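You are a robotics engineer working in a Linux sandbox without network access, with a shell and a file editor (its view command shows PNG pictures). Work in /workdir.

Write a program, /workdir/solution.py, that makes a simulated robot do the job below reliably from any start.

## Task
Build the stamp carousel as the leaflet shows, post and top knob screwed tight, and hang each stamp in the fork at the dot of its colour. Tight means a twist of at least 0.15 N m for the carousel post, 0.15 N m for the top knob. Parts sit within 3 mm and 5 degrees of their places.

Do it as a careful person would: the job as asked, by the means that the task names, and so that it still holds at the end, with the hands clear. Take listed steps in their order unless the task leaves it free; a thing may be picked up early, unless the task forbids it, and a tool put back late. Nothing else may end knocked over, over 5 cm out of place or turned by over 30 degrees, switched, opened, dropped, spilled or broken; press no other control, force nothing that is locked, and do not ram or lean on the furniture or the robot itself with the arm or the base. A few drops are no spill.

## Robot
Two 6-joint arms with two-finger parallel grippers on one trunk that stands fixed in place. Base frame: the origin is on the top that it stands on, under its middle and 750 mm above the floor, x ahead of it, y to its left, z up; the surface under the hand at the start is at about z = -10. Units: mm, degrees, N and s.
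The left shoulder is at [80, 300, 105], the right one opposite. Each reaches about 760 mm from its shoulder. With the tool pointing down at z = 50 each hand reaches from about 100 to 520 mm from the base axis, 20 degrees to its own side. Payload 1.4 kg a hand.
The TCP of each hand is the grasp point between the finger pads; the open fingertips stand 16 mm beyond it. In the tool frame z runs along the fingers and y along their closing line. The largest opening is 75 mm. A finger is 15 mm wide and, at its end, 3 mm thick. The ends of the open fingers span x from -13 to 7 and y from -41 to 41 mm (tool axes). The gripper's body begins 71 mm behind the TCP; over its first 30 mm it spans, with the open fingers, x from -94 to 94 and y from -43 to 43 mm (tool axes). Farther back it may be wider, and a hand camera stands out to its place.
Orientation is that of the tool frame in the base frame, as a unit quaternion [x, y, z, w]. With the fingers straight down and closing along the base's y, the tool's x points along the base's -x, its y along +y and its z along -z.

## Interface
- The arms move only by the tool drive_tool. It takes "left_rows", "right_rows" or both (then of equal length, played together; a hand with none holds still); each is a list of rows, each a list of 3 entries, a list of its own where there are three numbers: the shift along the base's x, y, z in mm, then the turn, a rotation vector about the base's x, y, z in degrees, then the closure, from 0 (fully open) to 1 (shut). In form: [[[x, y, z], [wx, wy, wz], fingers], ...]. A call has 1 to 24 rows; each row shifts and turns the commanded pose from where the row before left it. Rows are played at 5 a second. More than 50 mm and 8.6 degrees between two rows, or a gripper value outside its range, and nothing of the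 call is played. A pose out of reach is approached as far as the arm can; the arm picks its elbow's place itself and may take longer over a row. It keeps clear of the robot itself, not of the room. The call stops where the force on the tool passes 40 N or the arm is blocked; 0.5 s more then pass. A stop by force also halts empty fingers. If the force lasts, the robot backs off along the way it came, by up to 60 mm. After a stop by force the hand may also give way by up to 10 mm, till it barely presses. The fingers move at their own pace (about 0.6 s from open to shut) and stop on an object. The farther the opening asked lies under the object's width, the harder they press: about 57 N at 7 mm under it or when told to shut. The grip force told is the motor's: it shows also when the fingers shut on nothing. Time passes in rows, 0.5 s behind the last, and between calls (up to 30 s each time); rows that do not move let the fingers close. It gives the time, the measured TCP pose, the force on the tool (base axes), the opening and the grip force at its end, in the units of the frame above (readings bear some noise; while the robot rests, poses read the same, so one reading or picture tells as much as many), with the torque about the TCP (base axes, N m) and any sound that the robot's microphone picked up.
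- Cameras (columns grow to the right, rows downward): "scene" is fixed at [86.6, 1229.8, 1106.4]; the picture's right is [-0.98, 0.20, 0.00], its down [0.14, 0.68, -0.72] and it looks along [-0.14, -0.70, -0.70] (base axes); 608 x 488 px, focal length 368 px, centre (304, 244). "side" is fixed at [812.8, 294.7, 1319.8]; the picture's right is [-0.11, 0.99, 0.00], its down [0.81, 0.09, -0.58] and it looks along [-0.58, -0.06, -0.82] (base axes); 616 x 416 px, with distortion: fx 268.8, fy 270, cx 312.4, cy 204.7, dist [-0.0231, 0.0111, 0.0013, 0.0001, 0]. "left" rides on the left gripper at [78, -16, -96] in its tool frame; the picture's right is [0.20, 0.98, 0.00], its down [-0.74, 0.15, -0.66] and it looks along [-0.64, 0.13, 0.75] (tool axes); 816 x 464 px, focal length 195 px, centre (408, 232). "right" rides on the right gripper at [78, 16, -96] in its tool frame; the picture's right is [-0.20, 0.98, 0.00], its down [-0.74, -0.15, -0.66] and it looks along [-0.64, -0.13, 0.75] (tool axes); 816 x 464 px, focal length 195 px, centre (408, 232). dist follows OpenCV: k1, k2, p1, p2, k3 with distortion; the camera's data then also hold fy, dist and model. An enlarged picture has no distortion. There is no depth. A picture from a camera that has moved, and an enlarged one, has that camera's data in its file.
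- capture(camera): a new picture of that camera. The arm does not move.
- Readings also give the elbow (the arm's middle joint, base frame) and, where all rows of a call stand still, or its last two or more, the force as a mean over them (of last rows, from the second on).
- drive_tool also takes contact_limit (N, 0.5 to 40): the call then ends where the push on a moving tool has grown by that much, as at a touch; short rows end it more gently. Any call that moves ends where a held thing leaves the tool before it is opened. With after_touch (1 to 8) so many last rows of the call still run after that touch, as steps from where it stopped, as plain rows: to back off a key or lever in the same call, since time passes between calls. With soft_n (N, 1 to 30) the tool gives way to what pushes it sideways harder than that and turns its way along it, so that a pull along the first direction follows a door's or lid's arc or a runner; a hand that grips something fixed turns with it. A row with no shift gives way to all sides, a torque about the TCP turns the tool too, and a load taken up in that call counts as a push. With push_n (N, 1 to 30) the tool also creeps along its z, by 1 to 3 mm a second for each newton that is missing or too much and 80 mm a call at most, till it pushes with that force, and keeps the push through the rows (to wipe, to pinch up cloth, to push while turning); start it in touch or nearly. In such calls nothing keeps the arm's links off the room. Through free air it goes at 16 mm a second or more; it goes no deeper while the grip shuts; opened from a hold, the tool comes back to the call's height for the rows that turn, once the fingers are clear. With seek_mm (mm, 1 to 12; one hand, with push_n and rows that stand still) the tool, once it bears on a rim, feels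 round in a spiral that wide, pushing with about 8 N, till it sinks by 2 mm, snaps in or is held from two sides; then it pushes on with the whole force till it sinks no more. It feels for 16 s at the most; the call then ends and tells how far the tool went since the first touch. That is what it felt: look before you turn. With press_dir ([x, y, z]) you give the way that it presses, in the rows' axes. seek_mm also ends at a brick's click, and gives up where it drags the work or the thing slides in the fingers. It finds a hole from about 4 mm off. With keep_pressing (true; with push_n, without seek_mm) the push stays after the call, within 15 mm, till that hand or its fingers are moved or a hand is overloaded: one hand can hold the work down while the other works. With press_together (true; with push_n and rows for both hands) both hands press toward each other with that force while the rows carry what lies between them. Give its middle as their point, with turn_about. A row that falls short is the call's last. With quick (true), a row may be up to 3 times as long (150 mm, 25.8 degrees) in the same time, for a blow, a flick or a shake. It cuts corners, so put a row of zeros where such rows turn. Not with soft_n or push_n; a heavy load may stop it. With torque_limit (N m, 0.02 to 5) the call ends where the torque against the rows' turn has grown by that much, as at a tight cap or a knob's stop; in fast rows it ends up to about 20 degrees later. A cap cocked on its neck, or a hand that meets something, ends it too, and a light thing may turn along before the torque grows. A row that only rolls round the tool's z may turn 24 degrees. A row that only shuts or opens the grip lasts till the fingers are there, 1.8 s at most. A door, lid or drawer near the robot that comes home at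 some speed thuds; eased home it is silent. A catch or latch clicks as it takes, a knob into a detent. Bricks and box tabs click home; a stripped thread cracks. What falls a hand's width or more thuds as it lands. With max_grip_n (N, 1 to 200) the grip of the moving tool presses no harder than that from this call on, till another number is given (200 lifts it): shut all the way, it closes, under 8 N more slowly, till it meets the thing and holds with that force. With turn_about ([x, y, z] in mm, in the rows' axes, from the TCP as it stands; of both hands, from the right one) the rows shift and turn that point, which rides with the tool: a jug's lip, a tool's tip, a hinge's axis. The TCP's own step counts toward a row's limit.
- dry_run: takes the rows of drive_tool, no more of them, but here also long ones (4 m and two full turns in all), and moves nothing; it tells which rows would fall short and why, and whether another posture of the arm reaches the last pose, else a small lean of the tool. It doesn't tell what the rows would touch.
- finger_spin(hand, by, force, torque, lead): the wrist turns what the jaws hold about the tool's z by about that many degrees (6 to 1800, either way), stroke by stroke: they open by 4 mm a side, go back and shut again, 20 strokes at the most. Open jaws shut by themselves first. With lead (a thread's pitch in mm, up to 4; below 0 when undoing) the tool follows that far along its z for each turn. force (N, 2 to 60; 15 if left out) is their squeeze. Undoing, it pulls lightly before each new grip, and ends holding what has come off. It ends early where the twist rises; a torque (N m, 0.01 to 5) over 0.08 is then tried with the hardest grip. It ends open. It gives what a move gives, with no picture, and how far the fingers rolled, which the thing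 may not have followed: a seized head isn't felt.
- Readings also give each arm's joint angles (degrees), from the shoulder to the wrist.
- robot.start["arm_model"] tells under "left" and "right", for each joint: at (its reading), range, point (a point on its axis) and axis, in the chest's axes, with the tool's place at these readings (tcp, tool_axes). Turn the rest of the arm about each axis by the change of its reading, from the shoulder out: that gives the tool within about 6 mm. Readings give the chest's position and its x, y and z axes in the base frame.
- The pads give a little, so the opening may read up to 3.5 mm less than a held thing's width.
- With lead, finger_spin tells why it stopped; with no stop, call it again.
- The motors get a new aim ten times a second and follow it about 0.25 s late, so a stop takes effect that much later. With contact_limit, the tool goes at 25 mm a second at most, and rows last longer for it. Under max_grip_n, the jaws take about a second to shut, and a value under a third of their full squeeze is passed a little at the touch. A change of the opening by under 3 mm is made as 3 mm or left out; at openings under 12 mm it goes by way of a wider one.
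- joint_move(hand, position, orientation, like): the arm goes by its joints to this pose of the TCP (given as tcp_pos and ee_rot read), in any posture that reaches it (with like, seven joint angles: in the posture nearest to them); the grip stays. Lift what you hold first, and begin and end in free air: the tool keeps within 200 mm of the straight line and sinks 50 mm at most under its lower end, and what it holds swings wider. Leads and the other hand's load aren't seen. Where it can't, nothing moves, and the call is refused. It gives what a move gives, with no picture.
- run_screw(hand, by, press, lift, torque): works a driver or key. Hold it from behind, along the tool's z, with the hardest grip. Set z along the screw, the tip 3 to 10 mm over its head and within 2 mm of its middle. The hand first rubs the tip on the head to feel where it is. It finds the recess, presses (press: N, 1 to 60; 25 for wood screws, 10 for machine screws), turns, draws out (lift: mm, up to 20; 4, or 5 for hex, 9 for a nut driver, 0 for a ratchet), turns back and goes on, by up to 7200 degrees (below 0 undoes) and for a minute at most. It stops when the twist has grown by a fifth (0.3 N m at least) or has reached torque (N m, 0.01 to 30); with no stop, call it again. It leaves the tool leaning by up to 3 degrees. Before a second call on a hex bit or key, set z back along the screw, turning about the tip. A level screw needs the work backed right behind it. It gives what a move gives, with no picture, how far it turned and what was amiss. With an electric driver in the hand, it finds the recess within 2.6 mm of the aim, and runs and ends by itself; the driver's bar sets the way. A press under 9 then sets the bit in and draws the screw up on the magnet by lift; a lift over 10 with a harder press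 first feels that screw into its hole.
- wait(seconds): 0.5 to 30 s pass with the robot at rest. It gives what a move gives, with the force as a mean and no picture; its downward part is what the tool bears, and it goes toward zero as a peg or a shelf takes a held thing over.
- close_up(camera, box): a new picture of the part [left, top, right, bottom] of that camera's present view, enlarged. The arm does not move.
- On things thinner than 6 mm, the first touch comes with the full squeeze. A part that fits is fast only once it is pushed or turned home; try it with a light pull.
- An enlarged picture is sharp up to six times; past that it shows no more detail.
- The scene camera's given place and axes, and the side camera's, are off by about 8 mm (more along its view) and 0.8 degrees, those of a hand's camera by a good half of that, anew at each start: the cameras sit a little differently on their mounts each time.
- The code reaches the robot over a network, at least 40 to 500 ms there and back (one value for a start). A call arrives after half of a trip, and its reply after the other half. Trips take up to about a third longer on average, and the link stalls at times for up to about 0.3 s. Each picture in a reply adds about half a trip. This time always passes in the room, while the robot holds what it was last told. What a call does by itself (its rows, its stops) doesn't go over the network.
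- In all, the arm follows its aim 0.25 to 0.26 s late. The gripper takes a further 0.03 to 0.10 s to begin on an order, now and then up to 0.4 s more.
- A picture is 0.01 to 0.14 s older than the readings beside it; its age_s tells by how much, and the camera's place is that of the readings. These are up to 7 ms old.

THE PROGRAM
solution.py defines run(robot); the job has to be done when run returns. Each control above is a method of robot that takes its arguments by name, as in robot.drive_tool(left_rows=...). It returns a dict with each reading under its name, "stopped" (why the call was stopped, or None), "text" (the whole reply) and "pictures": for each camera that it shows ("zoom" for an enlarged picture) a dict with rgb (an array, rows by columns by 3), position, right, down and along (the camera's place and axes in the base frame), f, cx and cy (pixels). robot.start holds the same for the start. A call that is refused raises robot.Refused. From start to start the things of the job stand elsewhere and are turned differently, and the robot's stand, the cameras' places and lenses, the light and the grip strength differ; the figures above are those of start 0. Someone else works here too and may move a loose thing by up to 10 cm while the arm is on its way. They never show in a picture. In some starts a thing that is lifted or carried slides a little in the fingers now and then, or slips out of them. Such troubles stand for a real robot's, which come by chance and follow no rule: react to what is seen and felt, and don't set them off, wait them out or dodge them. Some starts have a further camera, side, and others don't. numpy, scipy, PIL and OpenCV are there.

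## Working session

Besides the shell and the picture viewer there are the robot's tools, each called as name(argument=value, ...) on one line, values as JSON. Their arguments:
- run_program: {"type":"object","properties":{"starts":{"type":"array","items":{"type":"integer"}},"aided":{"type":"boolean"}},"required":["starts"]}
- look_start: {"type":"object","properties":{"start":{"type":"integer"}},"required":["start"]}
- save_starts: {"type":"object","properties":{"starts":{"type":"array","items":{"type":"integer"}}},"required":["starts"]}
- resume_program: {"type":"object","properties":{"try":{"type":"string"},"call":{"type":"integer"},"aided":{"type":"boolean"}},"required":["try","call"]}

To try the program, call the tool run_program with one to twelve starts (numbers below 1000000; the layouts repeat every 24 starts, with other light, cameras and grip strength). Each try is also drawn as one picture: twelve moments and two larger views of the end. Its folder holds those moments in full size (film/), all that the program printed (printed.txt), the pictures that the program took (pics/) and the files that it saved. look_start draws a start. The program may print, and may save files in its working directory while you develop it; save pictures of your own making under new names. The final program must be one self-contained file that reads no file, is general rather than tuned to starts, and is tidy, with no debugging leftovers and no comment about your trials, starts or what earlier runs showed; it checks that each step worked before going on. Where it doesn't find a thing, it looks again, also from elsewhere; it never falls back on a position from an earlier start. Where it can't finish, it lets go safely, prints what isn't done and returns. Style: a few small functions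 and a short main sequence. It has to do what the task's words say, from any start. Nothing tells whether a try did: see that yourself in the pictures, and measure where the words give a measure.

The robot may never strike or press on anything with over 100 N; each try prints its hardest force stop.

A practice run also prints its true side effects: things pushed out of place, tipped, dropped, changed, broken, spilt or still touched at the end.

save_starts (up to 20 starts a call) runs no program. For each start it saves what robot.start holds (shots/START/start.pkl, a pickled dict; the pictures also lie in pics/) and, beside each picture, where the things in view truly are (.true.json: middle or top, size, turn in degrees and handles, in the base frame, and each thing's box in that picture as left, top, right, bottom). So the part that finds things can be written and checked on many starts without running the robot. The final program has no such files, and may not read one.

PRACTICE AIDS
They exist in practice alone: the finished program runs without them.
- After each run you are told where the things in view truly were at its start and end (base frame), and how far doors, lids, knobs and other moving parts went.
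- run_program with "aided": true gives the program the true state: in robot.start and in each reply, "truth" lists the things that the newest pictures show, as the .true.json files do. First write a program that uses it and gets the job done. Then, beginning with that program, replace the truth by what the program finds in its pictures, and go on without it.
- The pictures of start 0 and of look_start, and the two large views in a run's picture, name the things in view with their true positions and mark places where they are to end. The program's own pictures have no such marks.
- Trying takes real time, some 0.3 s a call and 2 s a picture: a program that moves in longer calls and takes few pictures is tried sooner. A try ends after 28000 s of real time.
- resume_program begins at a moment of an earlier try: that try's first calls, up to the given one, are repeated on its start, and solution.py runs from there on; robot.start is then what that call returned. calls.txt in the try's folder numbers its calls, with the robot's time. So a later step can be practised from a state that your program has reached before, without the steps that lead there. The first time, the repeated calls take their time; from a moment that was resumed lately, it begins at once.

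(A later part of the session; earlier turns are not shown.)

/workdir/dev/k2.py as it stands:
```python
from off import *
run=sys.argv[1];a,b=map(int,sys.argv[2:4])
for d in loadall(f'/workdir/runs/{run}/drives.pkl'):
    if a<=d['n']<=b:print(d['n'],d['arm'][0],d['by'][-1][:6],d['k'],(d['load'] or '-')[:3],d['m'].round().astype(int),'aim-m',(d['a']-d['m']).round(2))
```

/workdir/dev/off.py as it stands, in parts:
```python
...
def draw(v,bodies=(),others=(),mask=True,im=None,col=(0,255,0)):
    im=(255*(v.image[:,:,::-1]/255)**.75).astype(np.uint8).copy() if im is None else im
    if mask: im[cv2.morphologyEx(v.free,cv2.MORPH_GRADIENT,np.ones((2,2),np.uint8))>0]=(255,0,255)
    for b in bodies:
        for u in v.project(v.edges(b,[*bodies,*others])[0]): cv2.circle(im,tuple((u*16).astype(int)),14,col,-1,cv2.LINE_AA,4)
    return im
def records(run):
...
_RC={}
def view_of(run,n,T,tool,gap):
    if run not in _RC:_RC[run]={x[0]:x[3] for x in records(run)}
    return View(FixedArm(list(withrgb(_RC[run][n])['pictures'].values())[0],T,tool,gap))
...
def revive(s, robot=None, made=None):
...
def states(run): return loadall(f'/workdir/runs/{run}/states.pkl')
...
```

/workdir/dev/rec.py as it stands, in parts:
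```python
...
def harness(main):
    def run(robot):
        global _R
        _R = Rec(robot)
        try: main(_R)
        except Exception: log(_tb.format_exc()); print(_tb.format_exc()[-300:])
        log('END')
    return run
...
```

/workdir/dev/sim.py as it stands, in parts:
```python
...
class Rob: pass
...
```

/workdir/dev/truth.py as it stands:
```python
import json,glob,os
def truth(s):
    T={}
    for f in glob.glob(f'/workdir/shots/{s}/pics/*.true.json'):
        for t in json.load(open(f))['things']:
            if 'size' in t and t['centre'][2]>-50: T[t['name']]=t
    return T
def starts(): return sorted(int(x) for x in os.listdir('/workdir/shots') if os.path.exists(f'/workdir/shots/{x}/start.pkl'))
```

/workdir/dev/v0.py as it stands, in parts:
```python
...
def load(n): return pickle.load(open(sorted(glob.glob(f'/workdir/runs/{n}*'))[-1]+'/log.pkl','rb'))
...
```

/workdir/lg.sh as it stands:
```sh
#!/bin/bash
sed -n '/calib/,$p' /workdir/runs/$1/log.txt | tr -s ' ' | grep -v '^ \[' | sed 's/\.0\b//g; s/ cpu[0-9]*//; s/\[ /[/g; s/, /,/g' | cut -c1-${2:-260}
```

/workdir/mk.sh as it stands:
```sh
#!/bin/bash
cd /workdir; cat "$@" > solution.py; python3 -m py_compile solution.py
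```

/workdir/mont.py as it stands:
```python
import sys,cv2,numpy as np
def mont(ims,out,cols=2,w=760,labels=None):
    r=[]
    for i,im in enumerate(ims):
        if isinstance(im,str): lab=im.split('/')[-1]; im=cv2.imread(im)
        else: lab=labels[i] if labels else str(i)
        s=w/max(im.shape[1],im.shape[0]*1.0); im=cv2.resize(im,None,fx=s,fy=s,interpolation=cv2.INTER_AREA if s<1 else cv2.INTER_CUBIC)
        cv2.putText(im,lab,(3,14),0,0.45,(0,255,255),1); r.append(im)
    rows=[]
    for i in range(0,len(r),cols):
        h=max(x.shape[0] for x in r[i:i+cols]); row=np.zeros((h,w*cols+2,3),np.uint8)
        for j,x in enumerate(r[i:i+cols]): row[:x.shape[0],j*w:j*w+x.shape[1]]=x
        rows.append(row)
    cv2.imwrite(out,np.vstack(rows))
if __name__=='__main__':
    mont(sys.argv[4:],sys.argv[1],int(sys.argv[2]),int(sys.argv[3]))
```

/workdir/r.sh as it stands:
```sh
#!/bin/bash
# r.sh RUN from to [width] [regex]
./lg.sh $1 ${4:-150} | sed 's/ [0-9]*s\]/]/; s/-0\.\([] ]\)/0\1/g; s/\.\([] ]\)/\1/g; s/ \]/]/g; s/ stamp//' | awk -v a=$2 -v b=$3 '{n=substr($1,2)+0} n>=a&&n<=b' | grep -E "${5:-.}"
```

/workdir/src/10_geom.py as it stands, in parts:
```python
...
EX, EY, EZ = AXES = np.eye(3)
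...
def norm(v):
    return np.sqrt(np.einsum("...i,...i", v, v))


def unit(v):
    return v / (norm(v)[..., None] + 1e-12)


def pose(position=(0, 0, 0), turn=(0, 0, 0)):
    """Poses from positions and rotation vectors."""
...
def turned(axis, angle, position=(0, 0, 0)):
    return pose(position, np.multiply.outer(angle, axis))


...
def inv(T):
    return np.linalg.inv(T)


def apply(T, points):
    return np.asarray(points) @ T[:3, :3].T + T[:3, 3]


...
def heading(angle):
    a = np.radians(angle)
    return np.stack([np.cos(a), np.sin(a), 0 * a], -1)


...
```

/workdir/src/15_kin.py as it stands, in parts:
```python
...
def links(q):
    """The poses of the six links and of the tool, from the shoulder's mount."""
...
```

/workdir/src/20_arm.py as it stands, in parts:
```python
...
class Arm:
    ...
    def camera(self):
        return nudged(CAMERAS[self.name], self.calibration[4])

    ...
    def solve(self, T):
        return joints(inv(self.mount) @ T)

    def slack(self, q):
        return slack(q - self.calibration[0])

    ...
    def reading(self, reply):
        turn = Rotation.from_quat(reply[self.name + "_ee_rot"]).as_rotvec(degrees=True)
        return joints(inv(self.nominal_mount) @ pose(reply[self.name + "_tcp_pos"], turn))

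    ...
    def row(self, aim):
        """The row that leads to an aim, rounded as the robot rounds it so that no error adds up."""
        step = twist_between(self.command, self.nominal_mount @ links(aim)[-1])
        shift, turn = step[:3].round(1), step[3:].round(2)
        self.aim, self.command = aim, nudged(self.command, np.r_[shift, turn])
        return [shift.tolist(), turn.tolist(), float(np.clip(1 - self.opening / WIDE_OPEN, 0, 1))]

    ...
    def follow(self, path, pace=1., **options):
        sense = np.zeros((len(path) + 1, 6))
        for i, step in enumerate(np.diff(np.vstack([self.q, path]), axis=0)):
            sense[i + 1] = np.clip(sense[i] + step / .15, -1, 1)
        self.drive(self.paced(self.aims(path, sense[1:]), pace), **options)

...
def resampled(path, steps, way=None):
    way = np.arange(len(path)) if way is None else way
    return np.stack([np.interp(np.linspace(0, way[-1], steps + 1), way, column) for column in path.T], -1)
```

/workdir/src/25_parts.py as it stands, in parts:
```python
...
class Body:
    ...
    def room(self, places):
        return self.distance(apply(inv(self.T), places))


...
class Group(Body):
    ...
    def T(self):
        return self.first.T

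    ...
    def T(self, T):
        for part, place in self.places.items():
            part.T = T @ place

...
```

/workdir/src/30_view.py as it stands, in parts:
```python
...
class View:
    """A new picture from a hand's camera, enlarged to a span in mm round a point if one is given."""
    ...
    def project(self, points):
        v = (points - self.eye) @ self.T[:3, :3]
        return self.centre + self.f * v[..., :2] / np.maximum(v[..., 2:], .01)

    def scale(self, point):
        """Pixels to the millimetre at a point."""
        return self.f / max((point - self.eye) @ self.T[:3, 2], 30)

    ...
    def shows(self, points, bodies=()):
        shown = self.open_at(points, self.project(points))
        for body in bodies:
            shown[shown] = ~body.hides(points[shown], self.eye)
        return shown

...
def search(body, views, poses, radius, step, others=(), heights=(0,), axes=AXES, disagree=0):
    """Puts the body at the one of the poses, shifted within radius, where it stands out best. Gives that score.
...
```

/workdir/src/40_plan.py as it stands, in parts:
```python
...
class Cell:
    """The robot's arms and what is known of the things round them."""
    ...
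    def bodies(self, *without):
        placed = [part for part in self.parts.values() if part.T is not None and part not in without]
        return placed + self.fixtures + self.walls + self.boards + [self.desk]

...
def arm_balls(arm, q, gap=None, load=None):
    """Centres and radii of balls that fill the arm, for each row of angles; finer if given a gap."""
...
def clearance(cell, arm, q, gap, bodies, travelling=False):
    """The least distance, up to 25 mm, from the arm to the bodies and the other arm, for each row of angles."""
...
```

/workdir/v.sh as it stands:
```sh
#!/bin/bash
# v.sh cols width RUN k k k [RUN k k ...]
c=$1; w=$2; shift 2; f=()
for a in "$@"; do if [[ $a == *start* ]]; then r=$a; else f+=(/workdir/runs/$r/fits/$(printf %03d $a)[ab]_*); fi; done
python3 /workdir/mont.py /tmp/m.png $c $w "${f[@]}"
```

View /workdir/start0/pics/000_scene.png

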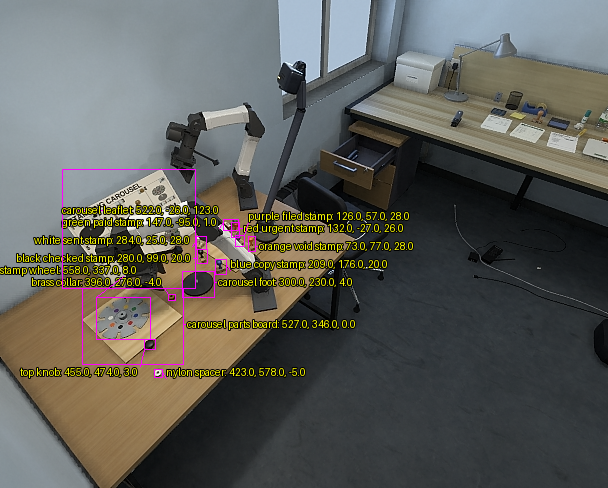

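```bash
cd /workdir/dev && cat > k6.py <<'E'
from off import *
for run,n in(('025_start0',627),('025_start8',598)):
    R={x[0]:x for x in records(run)};st=[s for s in states(run) if s[0]<=n][-1];cell=revive(st[2]);arm=cell.arms[0]
    for m in range(n-4,n+1):
        r=R[m][3]
        if 'left_tcp_pos' not in r:continue
        arm.motors=arm.reading(r);q=arm.q;c,rad=arm_balls(arm,q,r['left_finger_gap'])
        print(m,R[m][1],len(R[m][2].get('left_rows',[])),arm.motors.round(),np.round(r['left_tcp_pos']),np.round(r['left_wrist_force']),end=' ')
        for i,b in enumerate(cell.fixtures[:3]):
            d=b.room(c)-rad;k=d.argmin();print(f'| f{i} ball{k} {d[k]:.0f} {c[k].round()}',end=' ')
        d=norm(c[8:,None]-c[:2])-rad[8:,None]-rad[:2];print('self',d.min().round())
E
python3 k6.py; cd ..; ./r.sh 025_start8 592 600 200;  ./r.sh 025_start0 618 628 200
```

```text
623 drive_tool 8 [-128.   -2.   50.   68.   30.   64.] [ 80. 137.  56.] [-5. -3.  6.] | f0 ball20 47 [ 12. 112. 114.] | f1 ball61 41 [ 38. 186.  72.] | f2 ball69 36 [ 14. 196.  78.] self 112.0
624 drive_tool 24 [-128.   -2.   50.   68.   30.   64.] [ 81. 137.  57.] [-1. -1.  6.] | f0 ball20 47 [ 12. 112. 114.] | f1 ball61 41 [ 38. 186.  72.] | f2 ball69 36 [ 14. 195.  78.] self 112.0
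625 drive_tool 24 [-128.   -2.   50.   68.   30.   64.] [ 81. 137.  56.] [-3. -3.  8.] | f0 ball20 47 [ 13. 112. 114.] | f1 ball61 41 [ 38. 186.  72.] | f2 ball69 36 [ 14. 196.  77.] self 112.0
626 drive_tool 24 [-128.   -2.   50.   68.   30.   64.] [ 80. 137.  56.] [-3. -3.  9.] | f0 ball20 47 [ 12. 112. 114.] | f1 ball61 41 [ 38. 186.  72.] | f2 ball69 36 [ 14. 196.  77.] self 112.0
627 drive_tool 9 [-128.   -2.   51.   67.   30.   64.] [ 82. 138.  55.] [-11.  -1.  15.] | f0 ball20 47 [ 13. 113. 112.] | f1 ball61 40 [ 39. 186.  71.] | f2 ball69 35 [ 15. 196.  76.] self 112.0
595 drive_tool 7 [-112.  -18.   38.   64.    6.  -60.] [-30. 131.  82.] [-1.  5. -2.] | f0 ball12 14 [-14.  62. 181.] | f1 ball28 72 [-11. 151.  73.] | f2 ball0 69 [ 66. 324. 257.] self 138.0
596 drive_tool 24 [-112.  -17.   38.   64.    6.  -60.] [-30. 131.  82.] [-0. -2.  0.] | f0 ball12 13 [-15.  61. 182.] | f1 ball28 72 [-11. 151.  74.] | f2 ball0 69 [ 66. 323. 257.] self 138.0
597 drive_tool 24 [-112.  -17.   38.   64.    6.  -60.] [-31. 129.  83.] [ 1. -0. -1.] | f0 ball12 12 [-15.  60. 183.] | f1 ball28 74 [-12. 149.  74.] | f2 ball0 69 [ 66. 323. 257.] self 139.0
598 drive_tool 7 [-111.  -16.   41.   60.    6.  -60.] [-30. 126.  65.] [-3.  1.  3.] | f0 ball12 9 [-14.  57. 165.] | f1 ball28 65 [-10. 147.  56.] | f2 ball0 70 [ 65. 320. 258.] self 139.0
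[592] #160 seat_error black 0.54 at [379.3 233.6 39.4] lean 3.4 moved [-0.3 -0.4 -0.2 0 0 0.2] err [0 0 -3] y-23 t3
[592] DONE install black:[382,233,63] y133 t3
[592] BEGIN install orange
[592] grasp fetch left 8 330 cost 14
[594] #161 refit orange 0.74 at [-22 127.2 -3.2] lean 1.2 moved [0.8 -1 -1.7 0.1 -0.7 -0.7] err [0 1 -3] y-1 t0
[594] #162 refit orange 0.67 at [-22.3 127.4 -3.4] lean 0.7 moved [-0.3 0.1 -0.2 -0.2 -0.6 -0.1] err [0 1 -3] y-1 t0
[596] rock settle [-25.7 135.5 88.2] [0.9 3.7 -0.8 0.8 -0.1 -0.3] [0 -2 0] 39.4
[597] rock settle [-26.4 133.9 88.6] [0.2 2 -0.4 0.4 0 -0.2] [1 0 -1] 39.4
[598] TEXT drive_tool left hand out of reach,approached as far as the arm can: row 3 (row 3: the arm would meet the robot's body; short by 7 mm and 0 degrees)
[598] TROUBLE out of reach ['pick','clasp','reach_for','line','through','follow','drive']
[598] BEGIN recover orange
[619] #145 refit green 0.58 at [162.8 133.8 17] lean 85.1 moved [-1.3 0.8 -1.2 0.8 3.2 0.1] err [4 -2 1] y0 t88
[619] grasp fetch left 48 75 cost 22
[622] #146 refit green 0.57 at [160.1 132.7 15.6] lean 84.2 moved [-2.7 -1 -1.5 -1.3 1.2 0.2] err [1 -3 0] y0 t88
[624] rock settle [83.7 144.8 66] [4.5 0.6 10.8 1.4 -2.5 -1] [-1 -1 6] 38.8
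[625] rock settle [83.7 144.7 65.4] [4.5 0.5 10.3 1.3 -2.2 -1.3] [-3 -3 8] 38.8
[626] rock settle [83.3 144.6 65.4] [4.2 0.4 10.3 1.3 -2.3 -1.3] [-3 -3 9] 38.8
[627] TEXT drive_tool left hand out of reach,approached as far as the arm can: row 3 (row 3: the arm would meet the robot's body; short by 8 mm and 1 degrees)
[627] TROUBLE out of reach ['pick','clasp','reach_for','line','through','follow','drive']
[627] BEGIN recover green
```

```bash
cd /workdir/dev && cat > k7.py <<'E'
from off import *
run='025_start0';R={x[0]:x for x in records(run)}
st=[s for s in states(run) if s[1][0]=='find_parts'];cell=revive([s for s in states(run) if s[0]<=627][-1][2]);arm=cell.arms[0]
arm.motors=arm.reading(R[626][3]);c,rad=arm_balls(arm,arm.q,39)
for b in cell.bodies():
    d=b.room(c)-rad;k=d.argmin()
    if d[k]<45:print(getattr(b,'name',type(b).__name__),k,d[k].round(),c[k].round(),b.T[:3,3].round())
V=[view_of(run,*v[:4]) for v in st[0][1][1]];fs=[]
for i,v in enumerate(V):
    if v.shows(np.array([[10,220,40.]])).all():
        f=f'/tmp/k{i}.png';cv2.imwrite(f,draw(v,cell.fixtures[:3]));fs.append(f)
os.system('python3 ../mont.py /tmp/m.png 2 816 '+' '.join(fs[:4]))
E
python3 k7.py
```

```text
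green stamp 25 26.0 [ 84. 128.  46.] [160. 133.  16.]
orange stamp 68 24.0 [ 53. 118.  82.] [63. 78. 10.]
Box 61 41.0 [ 38. 186.  72.] [ 60. 300.   0.]
pillar 69 36.0 [ 14. 196.  77.] [ 60. 300.   0.]
Board 25 37.0 [ 84. 128.  46.] [162.  57.   8.]
Board 25 44.0 [ 84. 128.  46.] [324. 194.   0.]
```

View /tmp/m.png

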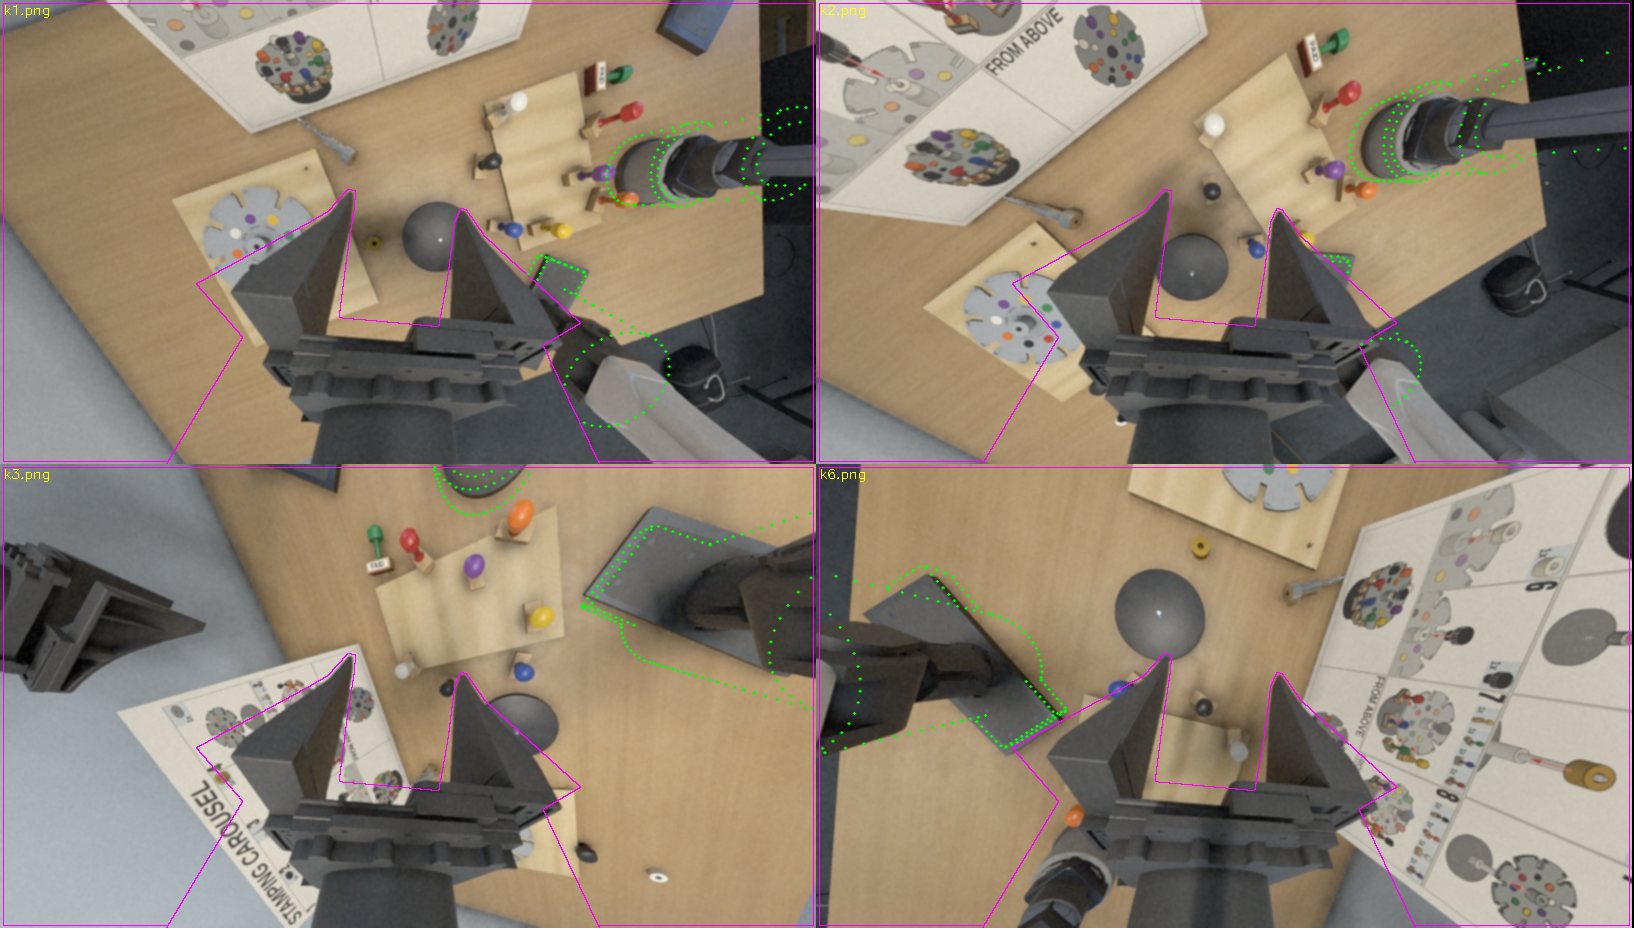

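```bash
cd /workdir && cat > dev/k8.py <<'E'


def main(robot):
    cell = Cell(robot); L, R = cell.arms; out = []
    def go(arm, q): arm.follow(resampled(np.array([arm.q, q], float), 20)[1:])
    go(R, (0, 0, -10, 70, 0, 0)); go(L, (0, 0, -10, 70, 0, 0))
    go(L, (-55, -15, 15, -10, 0, 0))
    for q, gap in (((35, 10, 0, 80, 0, 0), 75), ((35, 10, 0, 80, 0, 90), 75), ((35, 10, 0, 80, 0, 90), 23), ((35, 10, 0, 80, 0, -90), 39), ((35, 10, 0, 80, 0, -45), 39),
                   ((60, -15, 15, 0, 30, 0), 39)):
        R.opening = gap; go(R, q)
        v = View(L, apply(R.tool, (-20, 0, -90)), 330); out.append((v.n, v.T, v.tool, v.gap, R.q, R.gap))
    _pk.dump(out, open('out.pkl', 'wb'))
run = harness(main)
E
./mk.sh src/*.py dev/rec.py dev/aid.py dev/k8.py
```

```text
(no output)
```

run_program(starts=[23], aided=true)

```text
start 23: the program ran to its end; ended at 20 s after 12 calls; force stops 0; side effects: car leaflet is still touched; picture: runs/026_start23/film.png
truly, at the start (base frame, mm): carousel foot middle [570.0, 47.0, 13.0], turned 178.0 degrees; brass collar middle [677.0, 81.0, 13.0], turned -117.0 degrees; red urgent stamp middle [262.0, -14.0, 37.0], turned 93.0 degrees; blue copy stamp middle [356.0, 38.0, 37.0], turned -178.0 degrees; green paid stamp middle [284.0, -84.0, 37.0], turned -178.0 degrees; yellow draft stamp middle [354.0, 98.0, 37.0], turned -178.0 degrees; purple filed stamp middle [280.0, 36.0, 37.0], turned -178.0 degrees; white sent stamp middle [360.0, -82.0, 37.0], turned -178.0 degrees; orange void stamp middle [207.0, 139.0, 12.0], turned 41.0 degrees; black checked stamp middle [449.0, 29.0, 29.0], turned 78.0 degrees; stamp wheel middle [801.0, 29.0, 17.0], turned -174.0 degrees; nylon spacer middle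 [869.0, 204.0, 9.0], turned -155.0 degrees; carousel post middle [702.0, -68.0, 58.0], turned -174.0 degrees; top knob middle [791.0, 322.0, 12.0], turned -172.0 degrees; carousel leaflet middle [562.0, -235.0, 132.0], turned -177.0 degrees; stamp board middle [319.0, 7.0, 3.0], turned -178.0 degrees
truly, at the end (base frame, mm): carousel foot middle [570.0, 47.0, 13.0], turned 178.0 degrees; brass collar middle [684.0, 177.0, 13.0], turned -128.0 degrees; red urgent stamp middle [243.0, 65.0, 37.0], turned 98.0 degrees; blue copy stamp middle [333.0, 125.0, 37.0], turned -174.0 degrees; green paid stamp middle [271.0, -3.0, 37.0], turned -173.0 degrees; yellow draft stamp middle [326.0, 184.0, 37.0], turned -174.0 degrees; purple filed stamp middle [257.0, 116.0, 37.0], turned -173.0 degrees; white sent stamp middle [346.0, 5.0, 37.0], turned -174.0 degrees; orange void stamp middle [185.0, 151.0, 10.0], turned 94.0 degrees; black checked stamp middle [449.0, 29.0, 29.0], turned 78.0 degrees; stamp wheel middle [795.0, 101.0, 17.0], turned 174.0 degrees; nylon spacer middle [890.0, 270.0, 4.0], turned -160.0 degrees; carousel post middle [680.0, 26.0, 58.0], turned 174.0 degrees; top knob middle [791.0, 322.0, 12.0], turned -172.0 degrees; carousel leaflet middle [525.0, -180.0, 165.0], turned 157.0 degrees; stamp board middle [298.0, 91.0, 3.0], turned -173.0 degrees
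^^^^^^^^^^^^^^^^
  File "solution.py", line 1803, in _drive
    m0, a0 = s.motors, s.aim; r = _dr(s, aims, *a, **k)
                                  ~~~^^^^^^^^^^^^^^^^^^
  File "solution.py", line 277, in drive
    raise Trouble(reply["stopped"] or "out of reach")
<run_path>.Trouble: out of reach
```

```bash
cd /workdir; cut -c1-200 runs/026_start23/log.txt | head -5; ls runs/026_start23/pics/*.png; python3 mont.py /tmp/m.png 2 816 $(ls runs/026_start23/pics/*zoom*.png | head -4)
```

```text
[12 20s cpu1] TEXT drive_tool right hand out of reach, approached as far as the arm can: row 1 (row 1: the arm would meet the other arm; short by 5.0 mm and 1.0 degrees) | the right forearm leant on s
[12 20s cpu1] TROUBLE out of reach ['run', 'main', 'go', 'follow', 'drive']
[12 20s cpu1] Traceback (most recent call last):
  File "solution.py", line 1692, in run
    try: main(_R)
runs/026_start23/pics/000_left.png
runs/026_start23/pics/000_right.png
runs/026_start23/pics/000_scene.png
runs/026_start23/pics/000_side.png
runs/026_start23/pics/011_zoom.png
runs/026_start23/pics/014_zoom.png
```

View /tmp/m.png

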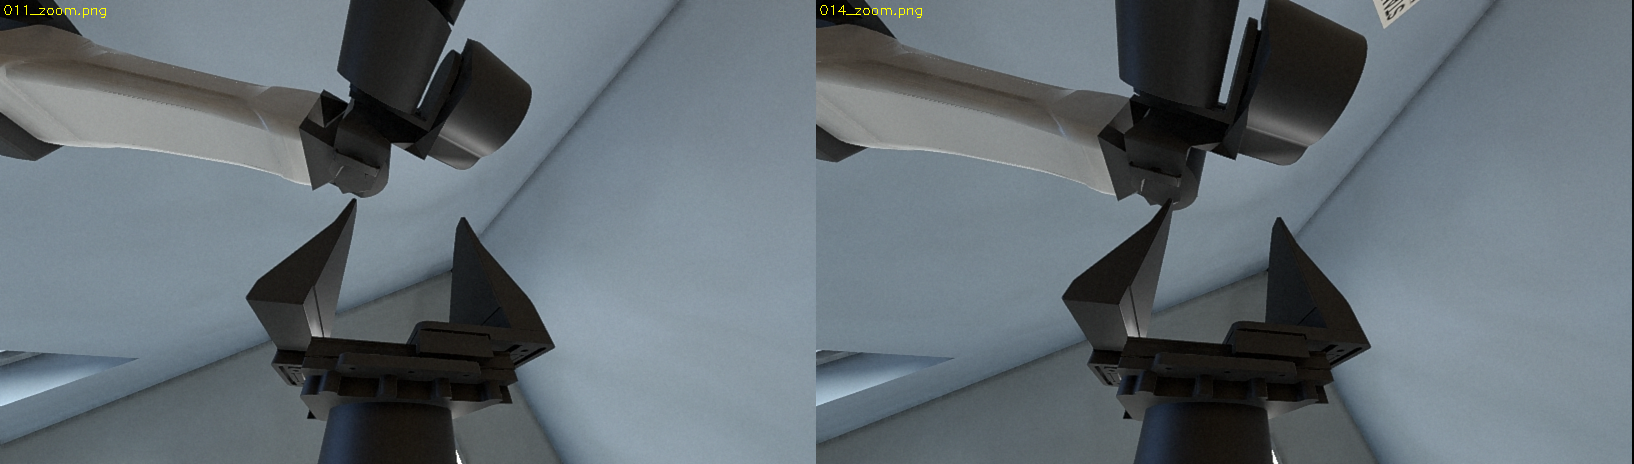

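```bash
cd /workdir/dev && cat > k7.py <<'E'
from off import *
C=[]
for run in [os.path.basename(d) for d in glob.glob('../runs/02[45]_start*')]:
  st=[s for s in states(run) if s[1][0]=='find_parts'][0];cell=revive(st[2]);arm=cell.arms[1]
  if arm.ready:continue
  c,rad=arm_balls(arm,arm.q,75);best=None
  for x in st[1][1]:
    v=view_of(run,*x[:4]);s=v.shows(c[11:]).mean()
    if s>.9:C.append((v.scale(c[15]),run,v,c,rad,arm.tool))
  _=off._RC.clear() if (off:=sys.modules['off']) else 0
C.sort(key=lambda x:-x[0]);fs=[];print(len(C))
for i,(s,run,v,c,rad,T) in enumerate(C[:8]):
    im=(255*(v.image[:,:,::-1].clip(0,255)/255)**.5).astype(np.uint8);im=cv2.resize(im,None,fx=2,fy=2,interpolation=cv2.INTER_CUBIC)
    for p,r in zip(c[8:],rad[8:]):
        if r>10:
            d=unit(p-v.eye);a=unit(np.cross(d,EZ));b=np.cross(d,a);P=p+r*heading(np.arange(0,360,12))[:,:2]@[a,b]
            cv2.polylines(im,[(v.project(P)*2).astype(np.int32)],True,(0,255,0),1)
    u=v.project(c[11:]).mean(0)*2;f=f'/tmp/k{i}.png';cv2.imwrite(f,cv2.getRectSubPix(im,(760,600),tuple(map(float,u))));fs.append(f);print(run,unit(apply(inv(T),v.eye)))
os.system('python3 ../mont.py /tmp/m.png 3 600 '+' '.join(fs[:6]))
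E
python3 k7.py
```

```text
28
024_start20 [ 0.17  0.9  -0.4 ]
025_start0 [ 0.16  0.9  -0.41]
024_start0 [ 0.26  0.93 -0.24]
025_start0 [ 0.27  0.93 -0.25]
024_start20 [ 0.28  0.93 -0.24]
025_start12 [ 0.24  0.92 -0.3 ]
024_start12 [ 0.24  0.92 -0.3 ]
024_start3 [ 0.32  0.85 -0.42]
```

View /tmp/m.png

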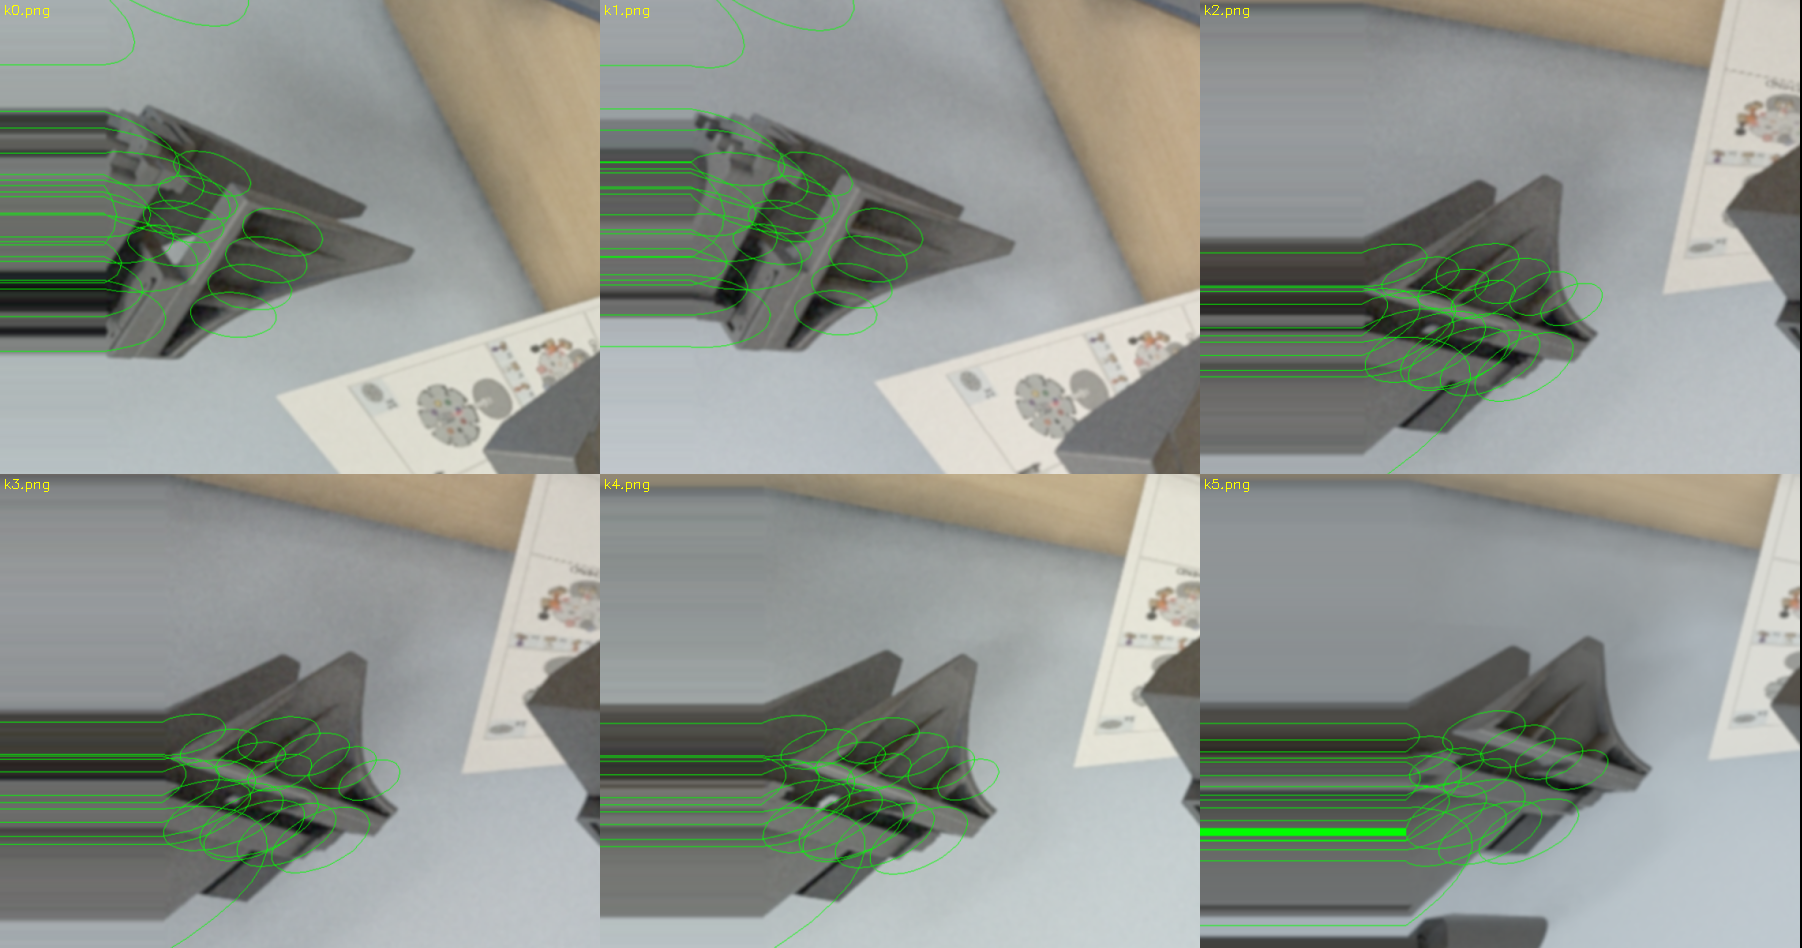

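```bash
cd /workdir/dev && python3 k2.py 025_start0 619 628; cat > k9.py <<'E'
from off import *
run='025_start0';R={x[0]:x for x in records(run)}
for n in range(620,629):
    r=R[n][3]
    if 'left_tcp_pos' in r:print(n,r['left_wrist_force'],r['left_wrist_torque'],r['left_joint angles'],[l for l in r['text'].split('\n') if 'left joints' in l])
    for t in r.get('truth') or []:
        if 'centre' in t and norm(np.array(t['centre'][:2])-(40,150))<130:print('   ',t['name'],t['centre'],t['tilt'])
cell=revive([s for s in states(run) if s[0]<=627][-1][2]);arm=cell.arms[0];arm.motors=arm.reading(R[626][3]);print(arm.tool,apply(arm.tool,arm.camera[:3,3]))
E
python3 k9.py; cd ..; ./v.sh 1 816 025_start0 146
```

```text
621 l follow 31 - [-129   -1   50   68   30   64] aim-m [-0.04  0.97  1.65 -4.23  0.04  0.31]
623 l follow 8 - [-128   -2   50   68   30   64] aim-m [ 0.37 -0.58  1.59 -4.38 -2.11 -1.68]
624 l rock 24 - [-128   -2   50   68   30   64] aim-m [ 0.    0.1   0.79 -3.27 -1.42 -0.45]
625 l rock 24 - [-128   -2   50   68   30   64] aim-m [ 0.03  0.53  0.93 -3.41 -1.86 -1.01]
626 l rock 24 - [-128   -2   50   68   30   64] aim-m [ 0.13  0.5   1.35 -3.96 -2.3  -1.22]
620 [0.9, -1.5, 3.1] [0.08, 0.03, 0.11] [128.0, -31.6, 0.0, 131.8, 81.5, 118.8, -63.4] ["left joints allow a turn about the tool's z of: [50.0, -220.0]"]
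    green paid stamp [141.0, 144.0, 9.0] 88
    purple filed stamp [126.0, 57.0, 28.0] 0
    orange void stamp [73.0, 77.0, 28.0] 0
621 [-2.3, -0.4, 10.2] [0.46, 0.25, 0.3] [128.5, -0.8, 0.0, 139.7, 68.3, 119.9, -64.4] ["left joints allow a turn about the tool's z of: [0.0, -90.0]"]
    green paid stamp [141.0, 144.0, 9.0] 88
    purple filed stamp [126.0, 57.0, 28.0] 0
    orange void stamp [73.0, 77.0, 28.0] 0
    green paid stamp [141.0, 144.0, 9.0] 88
    purple filed stamp [126.0, 57.0, 28.0] 0
    orange void stamp [73.0, 77.0, 28.0] 0
623 [-5.2, -3.2, 5.9] [0.45, 0.21, 0.0] [128.3, -1.8, 0.0, 140.1, 67.8, 119.8, -63.9] ["left joints allow a turn about the tool's z of: [10.0, -60.0]"]
    green paid stamp [141.0, 144.0, 9.0] 88
    purple filed stamp [126.0, 57.0, 28.0] 0
    orange void stamp [73.0, 77.0, 28.0] 0
624 [-1.1, -0.8, 6.2] [0.4, 0.28, 0.11] [128.3, -2.0, 0.0, 140.1, 67.8, 120.1, -63.9] ["left joints allow a turn about the tool's z of: [10.0, -70.0]"]
    green paid stamp [141.0, 144.0, 9.0] 88
    purple filed stamp [126.0, 57.0, 28.0] 0
    orange void stamp [73.0, 77.0, 28.0] 0
625 [-3.3, -3.0, 8.3] [0.47, 0.35, 0.17] [128.3, -2.2, 0.0, 140.2, 67.6, 120.0, -64.0] ["left joints allow a turn about the tool's z of: [0.0, -70.0]"]
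    green paid stamp [141.0, 144.0, 9.0] 88
    purple filed stamp [126.0, 57.0, 28.0] 0
    orange void stamp [73.0, 77.0, 28.0] 0
626 [-2.6, -3.2, 8.7] [0.55, 0.47, 0.2] [128.4, -1.9, 0.0, 140.2, 67.6, 120.1, -63.9] ["left joints allow a turn about the tool's z of: [0.0, -60.0]"]
    green paid stamp [141.0, 144.0, 9.0] 88
    purple filed stamp [126.0, 57.0, 28.0] 0
    orange void stamp [73.0, 77.0, 28.0] 0
627 [-10.7, -0.7, 14.7] [0.75, 0.43, 0.56] [128.3, -1.9, 0.0, 140.5, 67.4, 120.1, -64.1] ["left joints allow a turn about the tool's z of: [0.0, -60.0]"]
    green paid stamp [141.0, 144.0, 9.0] 88
    purple filed stamp [126.0, 57.0, 28.0] 0
    orange void stamp [73.0, 77.0, 28.0] 0
628 [-10.7, -1.1, 14.2] [0.73, 0.4, 0.53] [128.3, -1.9, 0.0, 140.5, 67.4, 120.1, -64.1] []
    green paid stamp [141.0, 144.0, 9.0] 88
    purple filed stamp [126.0, 57.0, 28.0] 0
    orange void stamp [73.0, 77.0, 28.0] 0
[[  0.71  -0.26   0.65  83.14]
 [ -0.37  -0.93   0.04 144.9 ]
 [  0.59  -0.27  -0.76  65.48]
 [  0.     0.     0.     1.  ]] [ 77.09 126.89 188.67]
```

```bash
cd /workdir && cat > dev/k8.py <<'E'


def main(robot):
    cell = Cell(robot); out = []; rng = np.random.default_rng(1)
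    for k in range(260):
        arm = cell.arms[k % 4 == 3]; s = 1 if arm.name == 'left' else -1; arm.calibration[:] = 0
        while True:
            c = np.array([0, 0, 0.]) if k % 3 else np.array([60, 300. * s, 0])
            d = heading(rng.uniform(0, 360)); p = c + d * rng.uniform(30, 110) + EZ * rng.uniform(10, 300 if k % 3 else 120)
            T = turned(EZ, rng.uniform(0, 360), p) @ turned(EY, 180 - rng.uniform(-40, 60))
            away = unit(d + EZ * rng.uniform(0, 1.2)); T0 = pose(110 * away) @ T
            q = arm.solve(pose(np.outer(np.linspace(110, 0, 6), away)) @ T)
            if slack(q).min() < 3 or np.ptp(q, axis=0).max() > 60: continue
            cl = clearance(cell, arm, q, 39, cell.fixtures)
            if cl[0] < 25 or cl[-1] > -8: continue
            up = q[0] + (0, -15, -15, 0, 0, 0); mid = arm.motors * (0, 1, 1, 1, 1, 1) + up * (1, 0, 0, 0, 0, 0)
            for path in ([arm.motors, q[0]], [arm.motors, up, q[0]], [arm.motors, (0, -35, 20, 80, 0, 0), (q[0, 0], -35, 20, 80, 0, q[0, 5]), q[0]]):
                path = resampled(np.array(path, float), 21)[1:]
                if slack(path).min() > 1 and clearance(cell, arm, path, 75, cell.fixtures)[:-1].min() >= 24: break
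            else: continue
            break
        arm.command, arm.opening = arm.nominal_mount @ links(arm.motors)[-1], 39
        rows = [arm.row(a) for a in [*path, q[-1]]]
        try: text = robot.robot.dry_run(**{arm.name + '_rows': rows})['text']
        except robot.Refused as e: text = str(e)
        out.append((arm.name, T, away, text))
    _pk.dump(out, open('out.pkl', 'wb'))
run = harness(main)
E
./mk.sh src/*.py dev/rec.py dev/aid.py dev/k8.py
```

```text
(no output)
```

run_program(starts=[0], aided=true)

```text
start 0: the program ran to its end; ended at 76 s after 260 calls; force stops 0; side effects: none; picture: runs/027_start0/film.png
truly, at the start (base frame, mm): carousel foot middle [300.0, 230.0, 4.0], turned -134.0 degrees; brass collar middle [396.0, 276.0, -4.0], turned 67.0 degrees; red urgent stamp middle [132.0, -27.0, 26.0], turned -108.0 degrees; blue copy stamp middle [209.0, 176.0, 20.0], turned 16.0 degrees; green paid stamp middle [147.0, -95.0, 1.0], turned 121.0 degrees; yellow draft stamp middle [145.0, 152.0, 28.0], turned -140.0 degrees; purple filed stamp middle [126.0, 57.0, 28.0], turned -140.0 degrees; white sent stamp middle [284.0, 25.0, 28.0], turned -124.0 degrees; orange void stamp middle [73.0, 77.0, 28.0], turned -80.0 degrees; black checked stamp middle [280.0, 99.0, 20.0], turned -71.0 degrees; stamp wheel middle [558.0, 337.0, 8.0], turned -140.0 degrees; nylon spacer middle [423.0, 578.0, -5.0], turned -167.0 degrees; carousel post middle [517.0, 150.0, -1.0], turned 77.0 degrees; top knob middle [455.0, 474.0, 3.0], turned 128.0 degrees; carousel parts board middle [527.0, 346.0, 0.0], turned -140.0 degrees; carousel leaflet middle [522.0, -26.0, 123.0], turned -140.0 degrees
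truly, at the end (base frame, mm): carousel foot middle [300.0, 230.0, 4.0], turned -134.0 degrees; brass collar middle [396.0, 276.0, -4.0], turned 67.0 degrees; red urgent stamp middle [132.0, -27.0, 26.0], turned -108.0 degrees; blue copy stamp middle [209.0, 176.0, 20.0], turned 16.0 degrees; green paid stamp middle [147.0, -95.0, 1.0], turned 121.0 degrees; yellow draft stamp middle [145.0, 152.0, 28.0], turned -140.0 degrees; purple filed stamp middle [126.0, 57.0, 28.0], turned -140.0 degrees; white sent stamp middle [284.0, 25.0, 28.0], turned -124.0 degrees; orange void stamp middle [73.0, 77.0, 28.0], turned -80.0 degrees; black checked stamp middle [280.0, 99.0, 20.0], turned -71.0 degrees; stamp wheel middle [558.0, 337.0, 8.0], turned -140.0 degrees; nylon spacer middle [423.0, 578.0, -5.0], turned -167.0 degrees; carousel post middle [517.0, 150.0, -1.0], turned 77.0 degrees; top knob middle [455.0, 474.0, 3.0], turned 128.0 degrees; carousel parts board middle [527.0, 346.0, 0.0], turned -140.0 degrees; carousel leaflet middle [522.0, -26.0, 123.0], turned -140.0 degrees
```

```bash
cd /workdir/dev && cat > k9.py <<'E'
from off import *
import re,collections
O=pickle.load(open('../runs/027_start0/out.pkl','rb'))
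print(collections.Counter(re.sub(r'[-\d.]+','#',o[3])[:170] for o in O).most_common(8))
print(O[1][3],O[2][3],sep='\n')
E
python3 k9.py
```

```text
[("left hand would fall short: row # (row #: the arm would meet the robot's body; short by # mm and # degrees; no clear posture reaches the last pose from here)", 100), ("left hand would fall short: row # (row #: the arm would meet the robot's body; short by # mm and # degrees; no clear posture reaches the last pose from here; it does with", 47), ('every row is in reach', 46), ("right hand would fall short: row # (row #: the arm would meet the robot's body; short by # mm and # degrees; no clear posture reaches the last pose from here)", 36), ("right hand would fall short: row # (row #: the arm would meet the robot's body; short by # mm and # degrees; no clear posture reaches the last pose from here; it does wit", 16), ("left hand would fall short: row #, #, #, #, # (row #: the arm would meet the robot's body; short by # mm and # degrees; no clear posture reaches the last pose from here; ", 3), ("left hand would fall short: row #, #, #, #, # (row #: the arm would meet the robot's body; short by # mm and # degrees; no clear posture reaches the last pose from here)", 3), ("right hand would fall short: row #, # (row #: the arm would meet the robot's body; short by # mm and # degrees; no clear posture reaches the last pose from here)", 3)]
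left hand would fall short: row 22 (row 22: the arm would meet the robot's body; short by 11.0 mm and 0.0 degrees; no clear posture reaches the last pose from here; it does with the tool turned by [2.0, 11.0, -10.0] degrees about the base axes)
every row is in reach
```

```bash
cd /workdir/dev && cat > k9.py <<'E'
from off import *
import re
from sim import Rob
O=pickle.load(open('../runs/027_start0/out.pkl','rb'))
rob=Rob();rob.start=pickle.load(open('/workdir/shots/0/start.pkl','rb'));cell=Cell(rob)
for a in cell.arms:a.calibration[:]=0
out=[]
for name,T,away,text in O:
    arm=cell.arms[name=='right'];m=re.search(r"short: row 22 \(row 22: the arm would meet the robot's body; short by ([\d.]+)",text)
    if not m and 'every' not in text:continue
    q=arm.solve(pose(away*(float(m[1]) if m else 0))@T);c,r=arm_balls(arm,q,39);D=np.array([b.room(c)-r for b in cell.fixtures]);f,k=np.unravel_index(D.argmin(),D.shape)
    out.append((f,bool(m),D.min(),k,c[k].round()))
for f in range(len(cell.fixtures)):
    h=sorted([o for o in out if o[0]==f and o[1]],key=lambda o:-o[2]);fr=[o[2] for o in out if o[0]==f and not o[1]]
    if h:print(f,len(h),np.percentile([o[2] for o in h],[0,10,25,50,75,90,100]).round(),'free',np.round(sorted(fr)));print('   ',*[f'{o[2]:.0f}:b{o[3]}{o[4].astype(int)}' for o in h[:12]])
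E
python3 k9.py
```

```text
0 118 [-52. -24. -15.  -4.  10.  27.  52.] free [-58. -55. -42. -39. -38. -37. -37. -37. -36. -33. -33. -32. -31. -31. -31. -28. -28. -24. -24. -24. -24. -24. -23. -22. -20. -19. -19. -15. -14. -13. -12. -12. -12. -12. -11. -11. -10. -10.  -9.  -9.  -9.  -8.]
    52:b14[-94  41 255] 47:b11[-46 -90 224] 42:b72[-96 -34 139] 41:b11[-66  70 177] 39:b28[-98  16  28] 35:b18[-63 -56 189] 33:b72[-85 -39 138] 32:b20[-46  68 211] 32:b14[-82  -8 213] 30:b14[-66  45 301] 28:b14[ -8  78 185] 28:b12[-75 -19 192]
1 5 [ 9. 11. 13. 26. 29. 31. 33.] free []
    33:b28[ 74 174  50] 29:b49[100 168  41] 26:b21[ -5 385  37] 13:b28[ 89 182  25] 9:b28[ 65 415  12]
2 56 [-19.  -5.   3.   8.  14.  22.  33.] free [-23. -21. -20.  -8.]
    33:b20[ 43 414 146] 32:b76[142 227 115] 30:b28[114 380  61] 29:b18[-11 386 128] 26:b28[129 239  61] 25:b64[-16 239 154] 19:b11[125 335 189] 18:b11[ 46 297 189] 17:b24[131 256  73] 16:b20[155 269 113] 16:b20[103 388 158] 16:b28[134 337  62]
3 4 [17. 19. 22. 26. 29. 30. 31.] free []
    31:b39[ 106 -437   27] 28:b44[  93 -434   29] 24:b65[  91 -431   42] 17:b29[ 117 -406   33]
4 17 [-10.   1.   9.  12.  19.  29.  33.] free []
    33:b20[  61 -416  151] 30:b11[  36 -321  201] 28:b20[  -4 -390  149] 22:b18[ 113 -210  153] 19:b18[ 153 -259  133] 18:b28[ 143 -287   71] 14:b18[ 127 -370  137] 14:b18[ 157 -302  111] 12:b18[ 155 -307  140] 11:b76[ 123 -357  161] 10:b11[  97 -324  181] 10:b11[  74 -347  181]
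```

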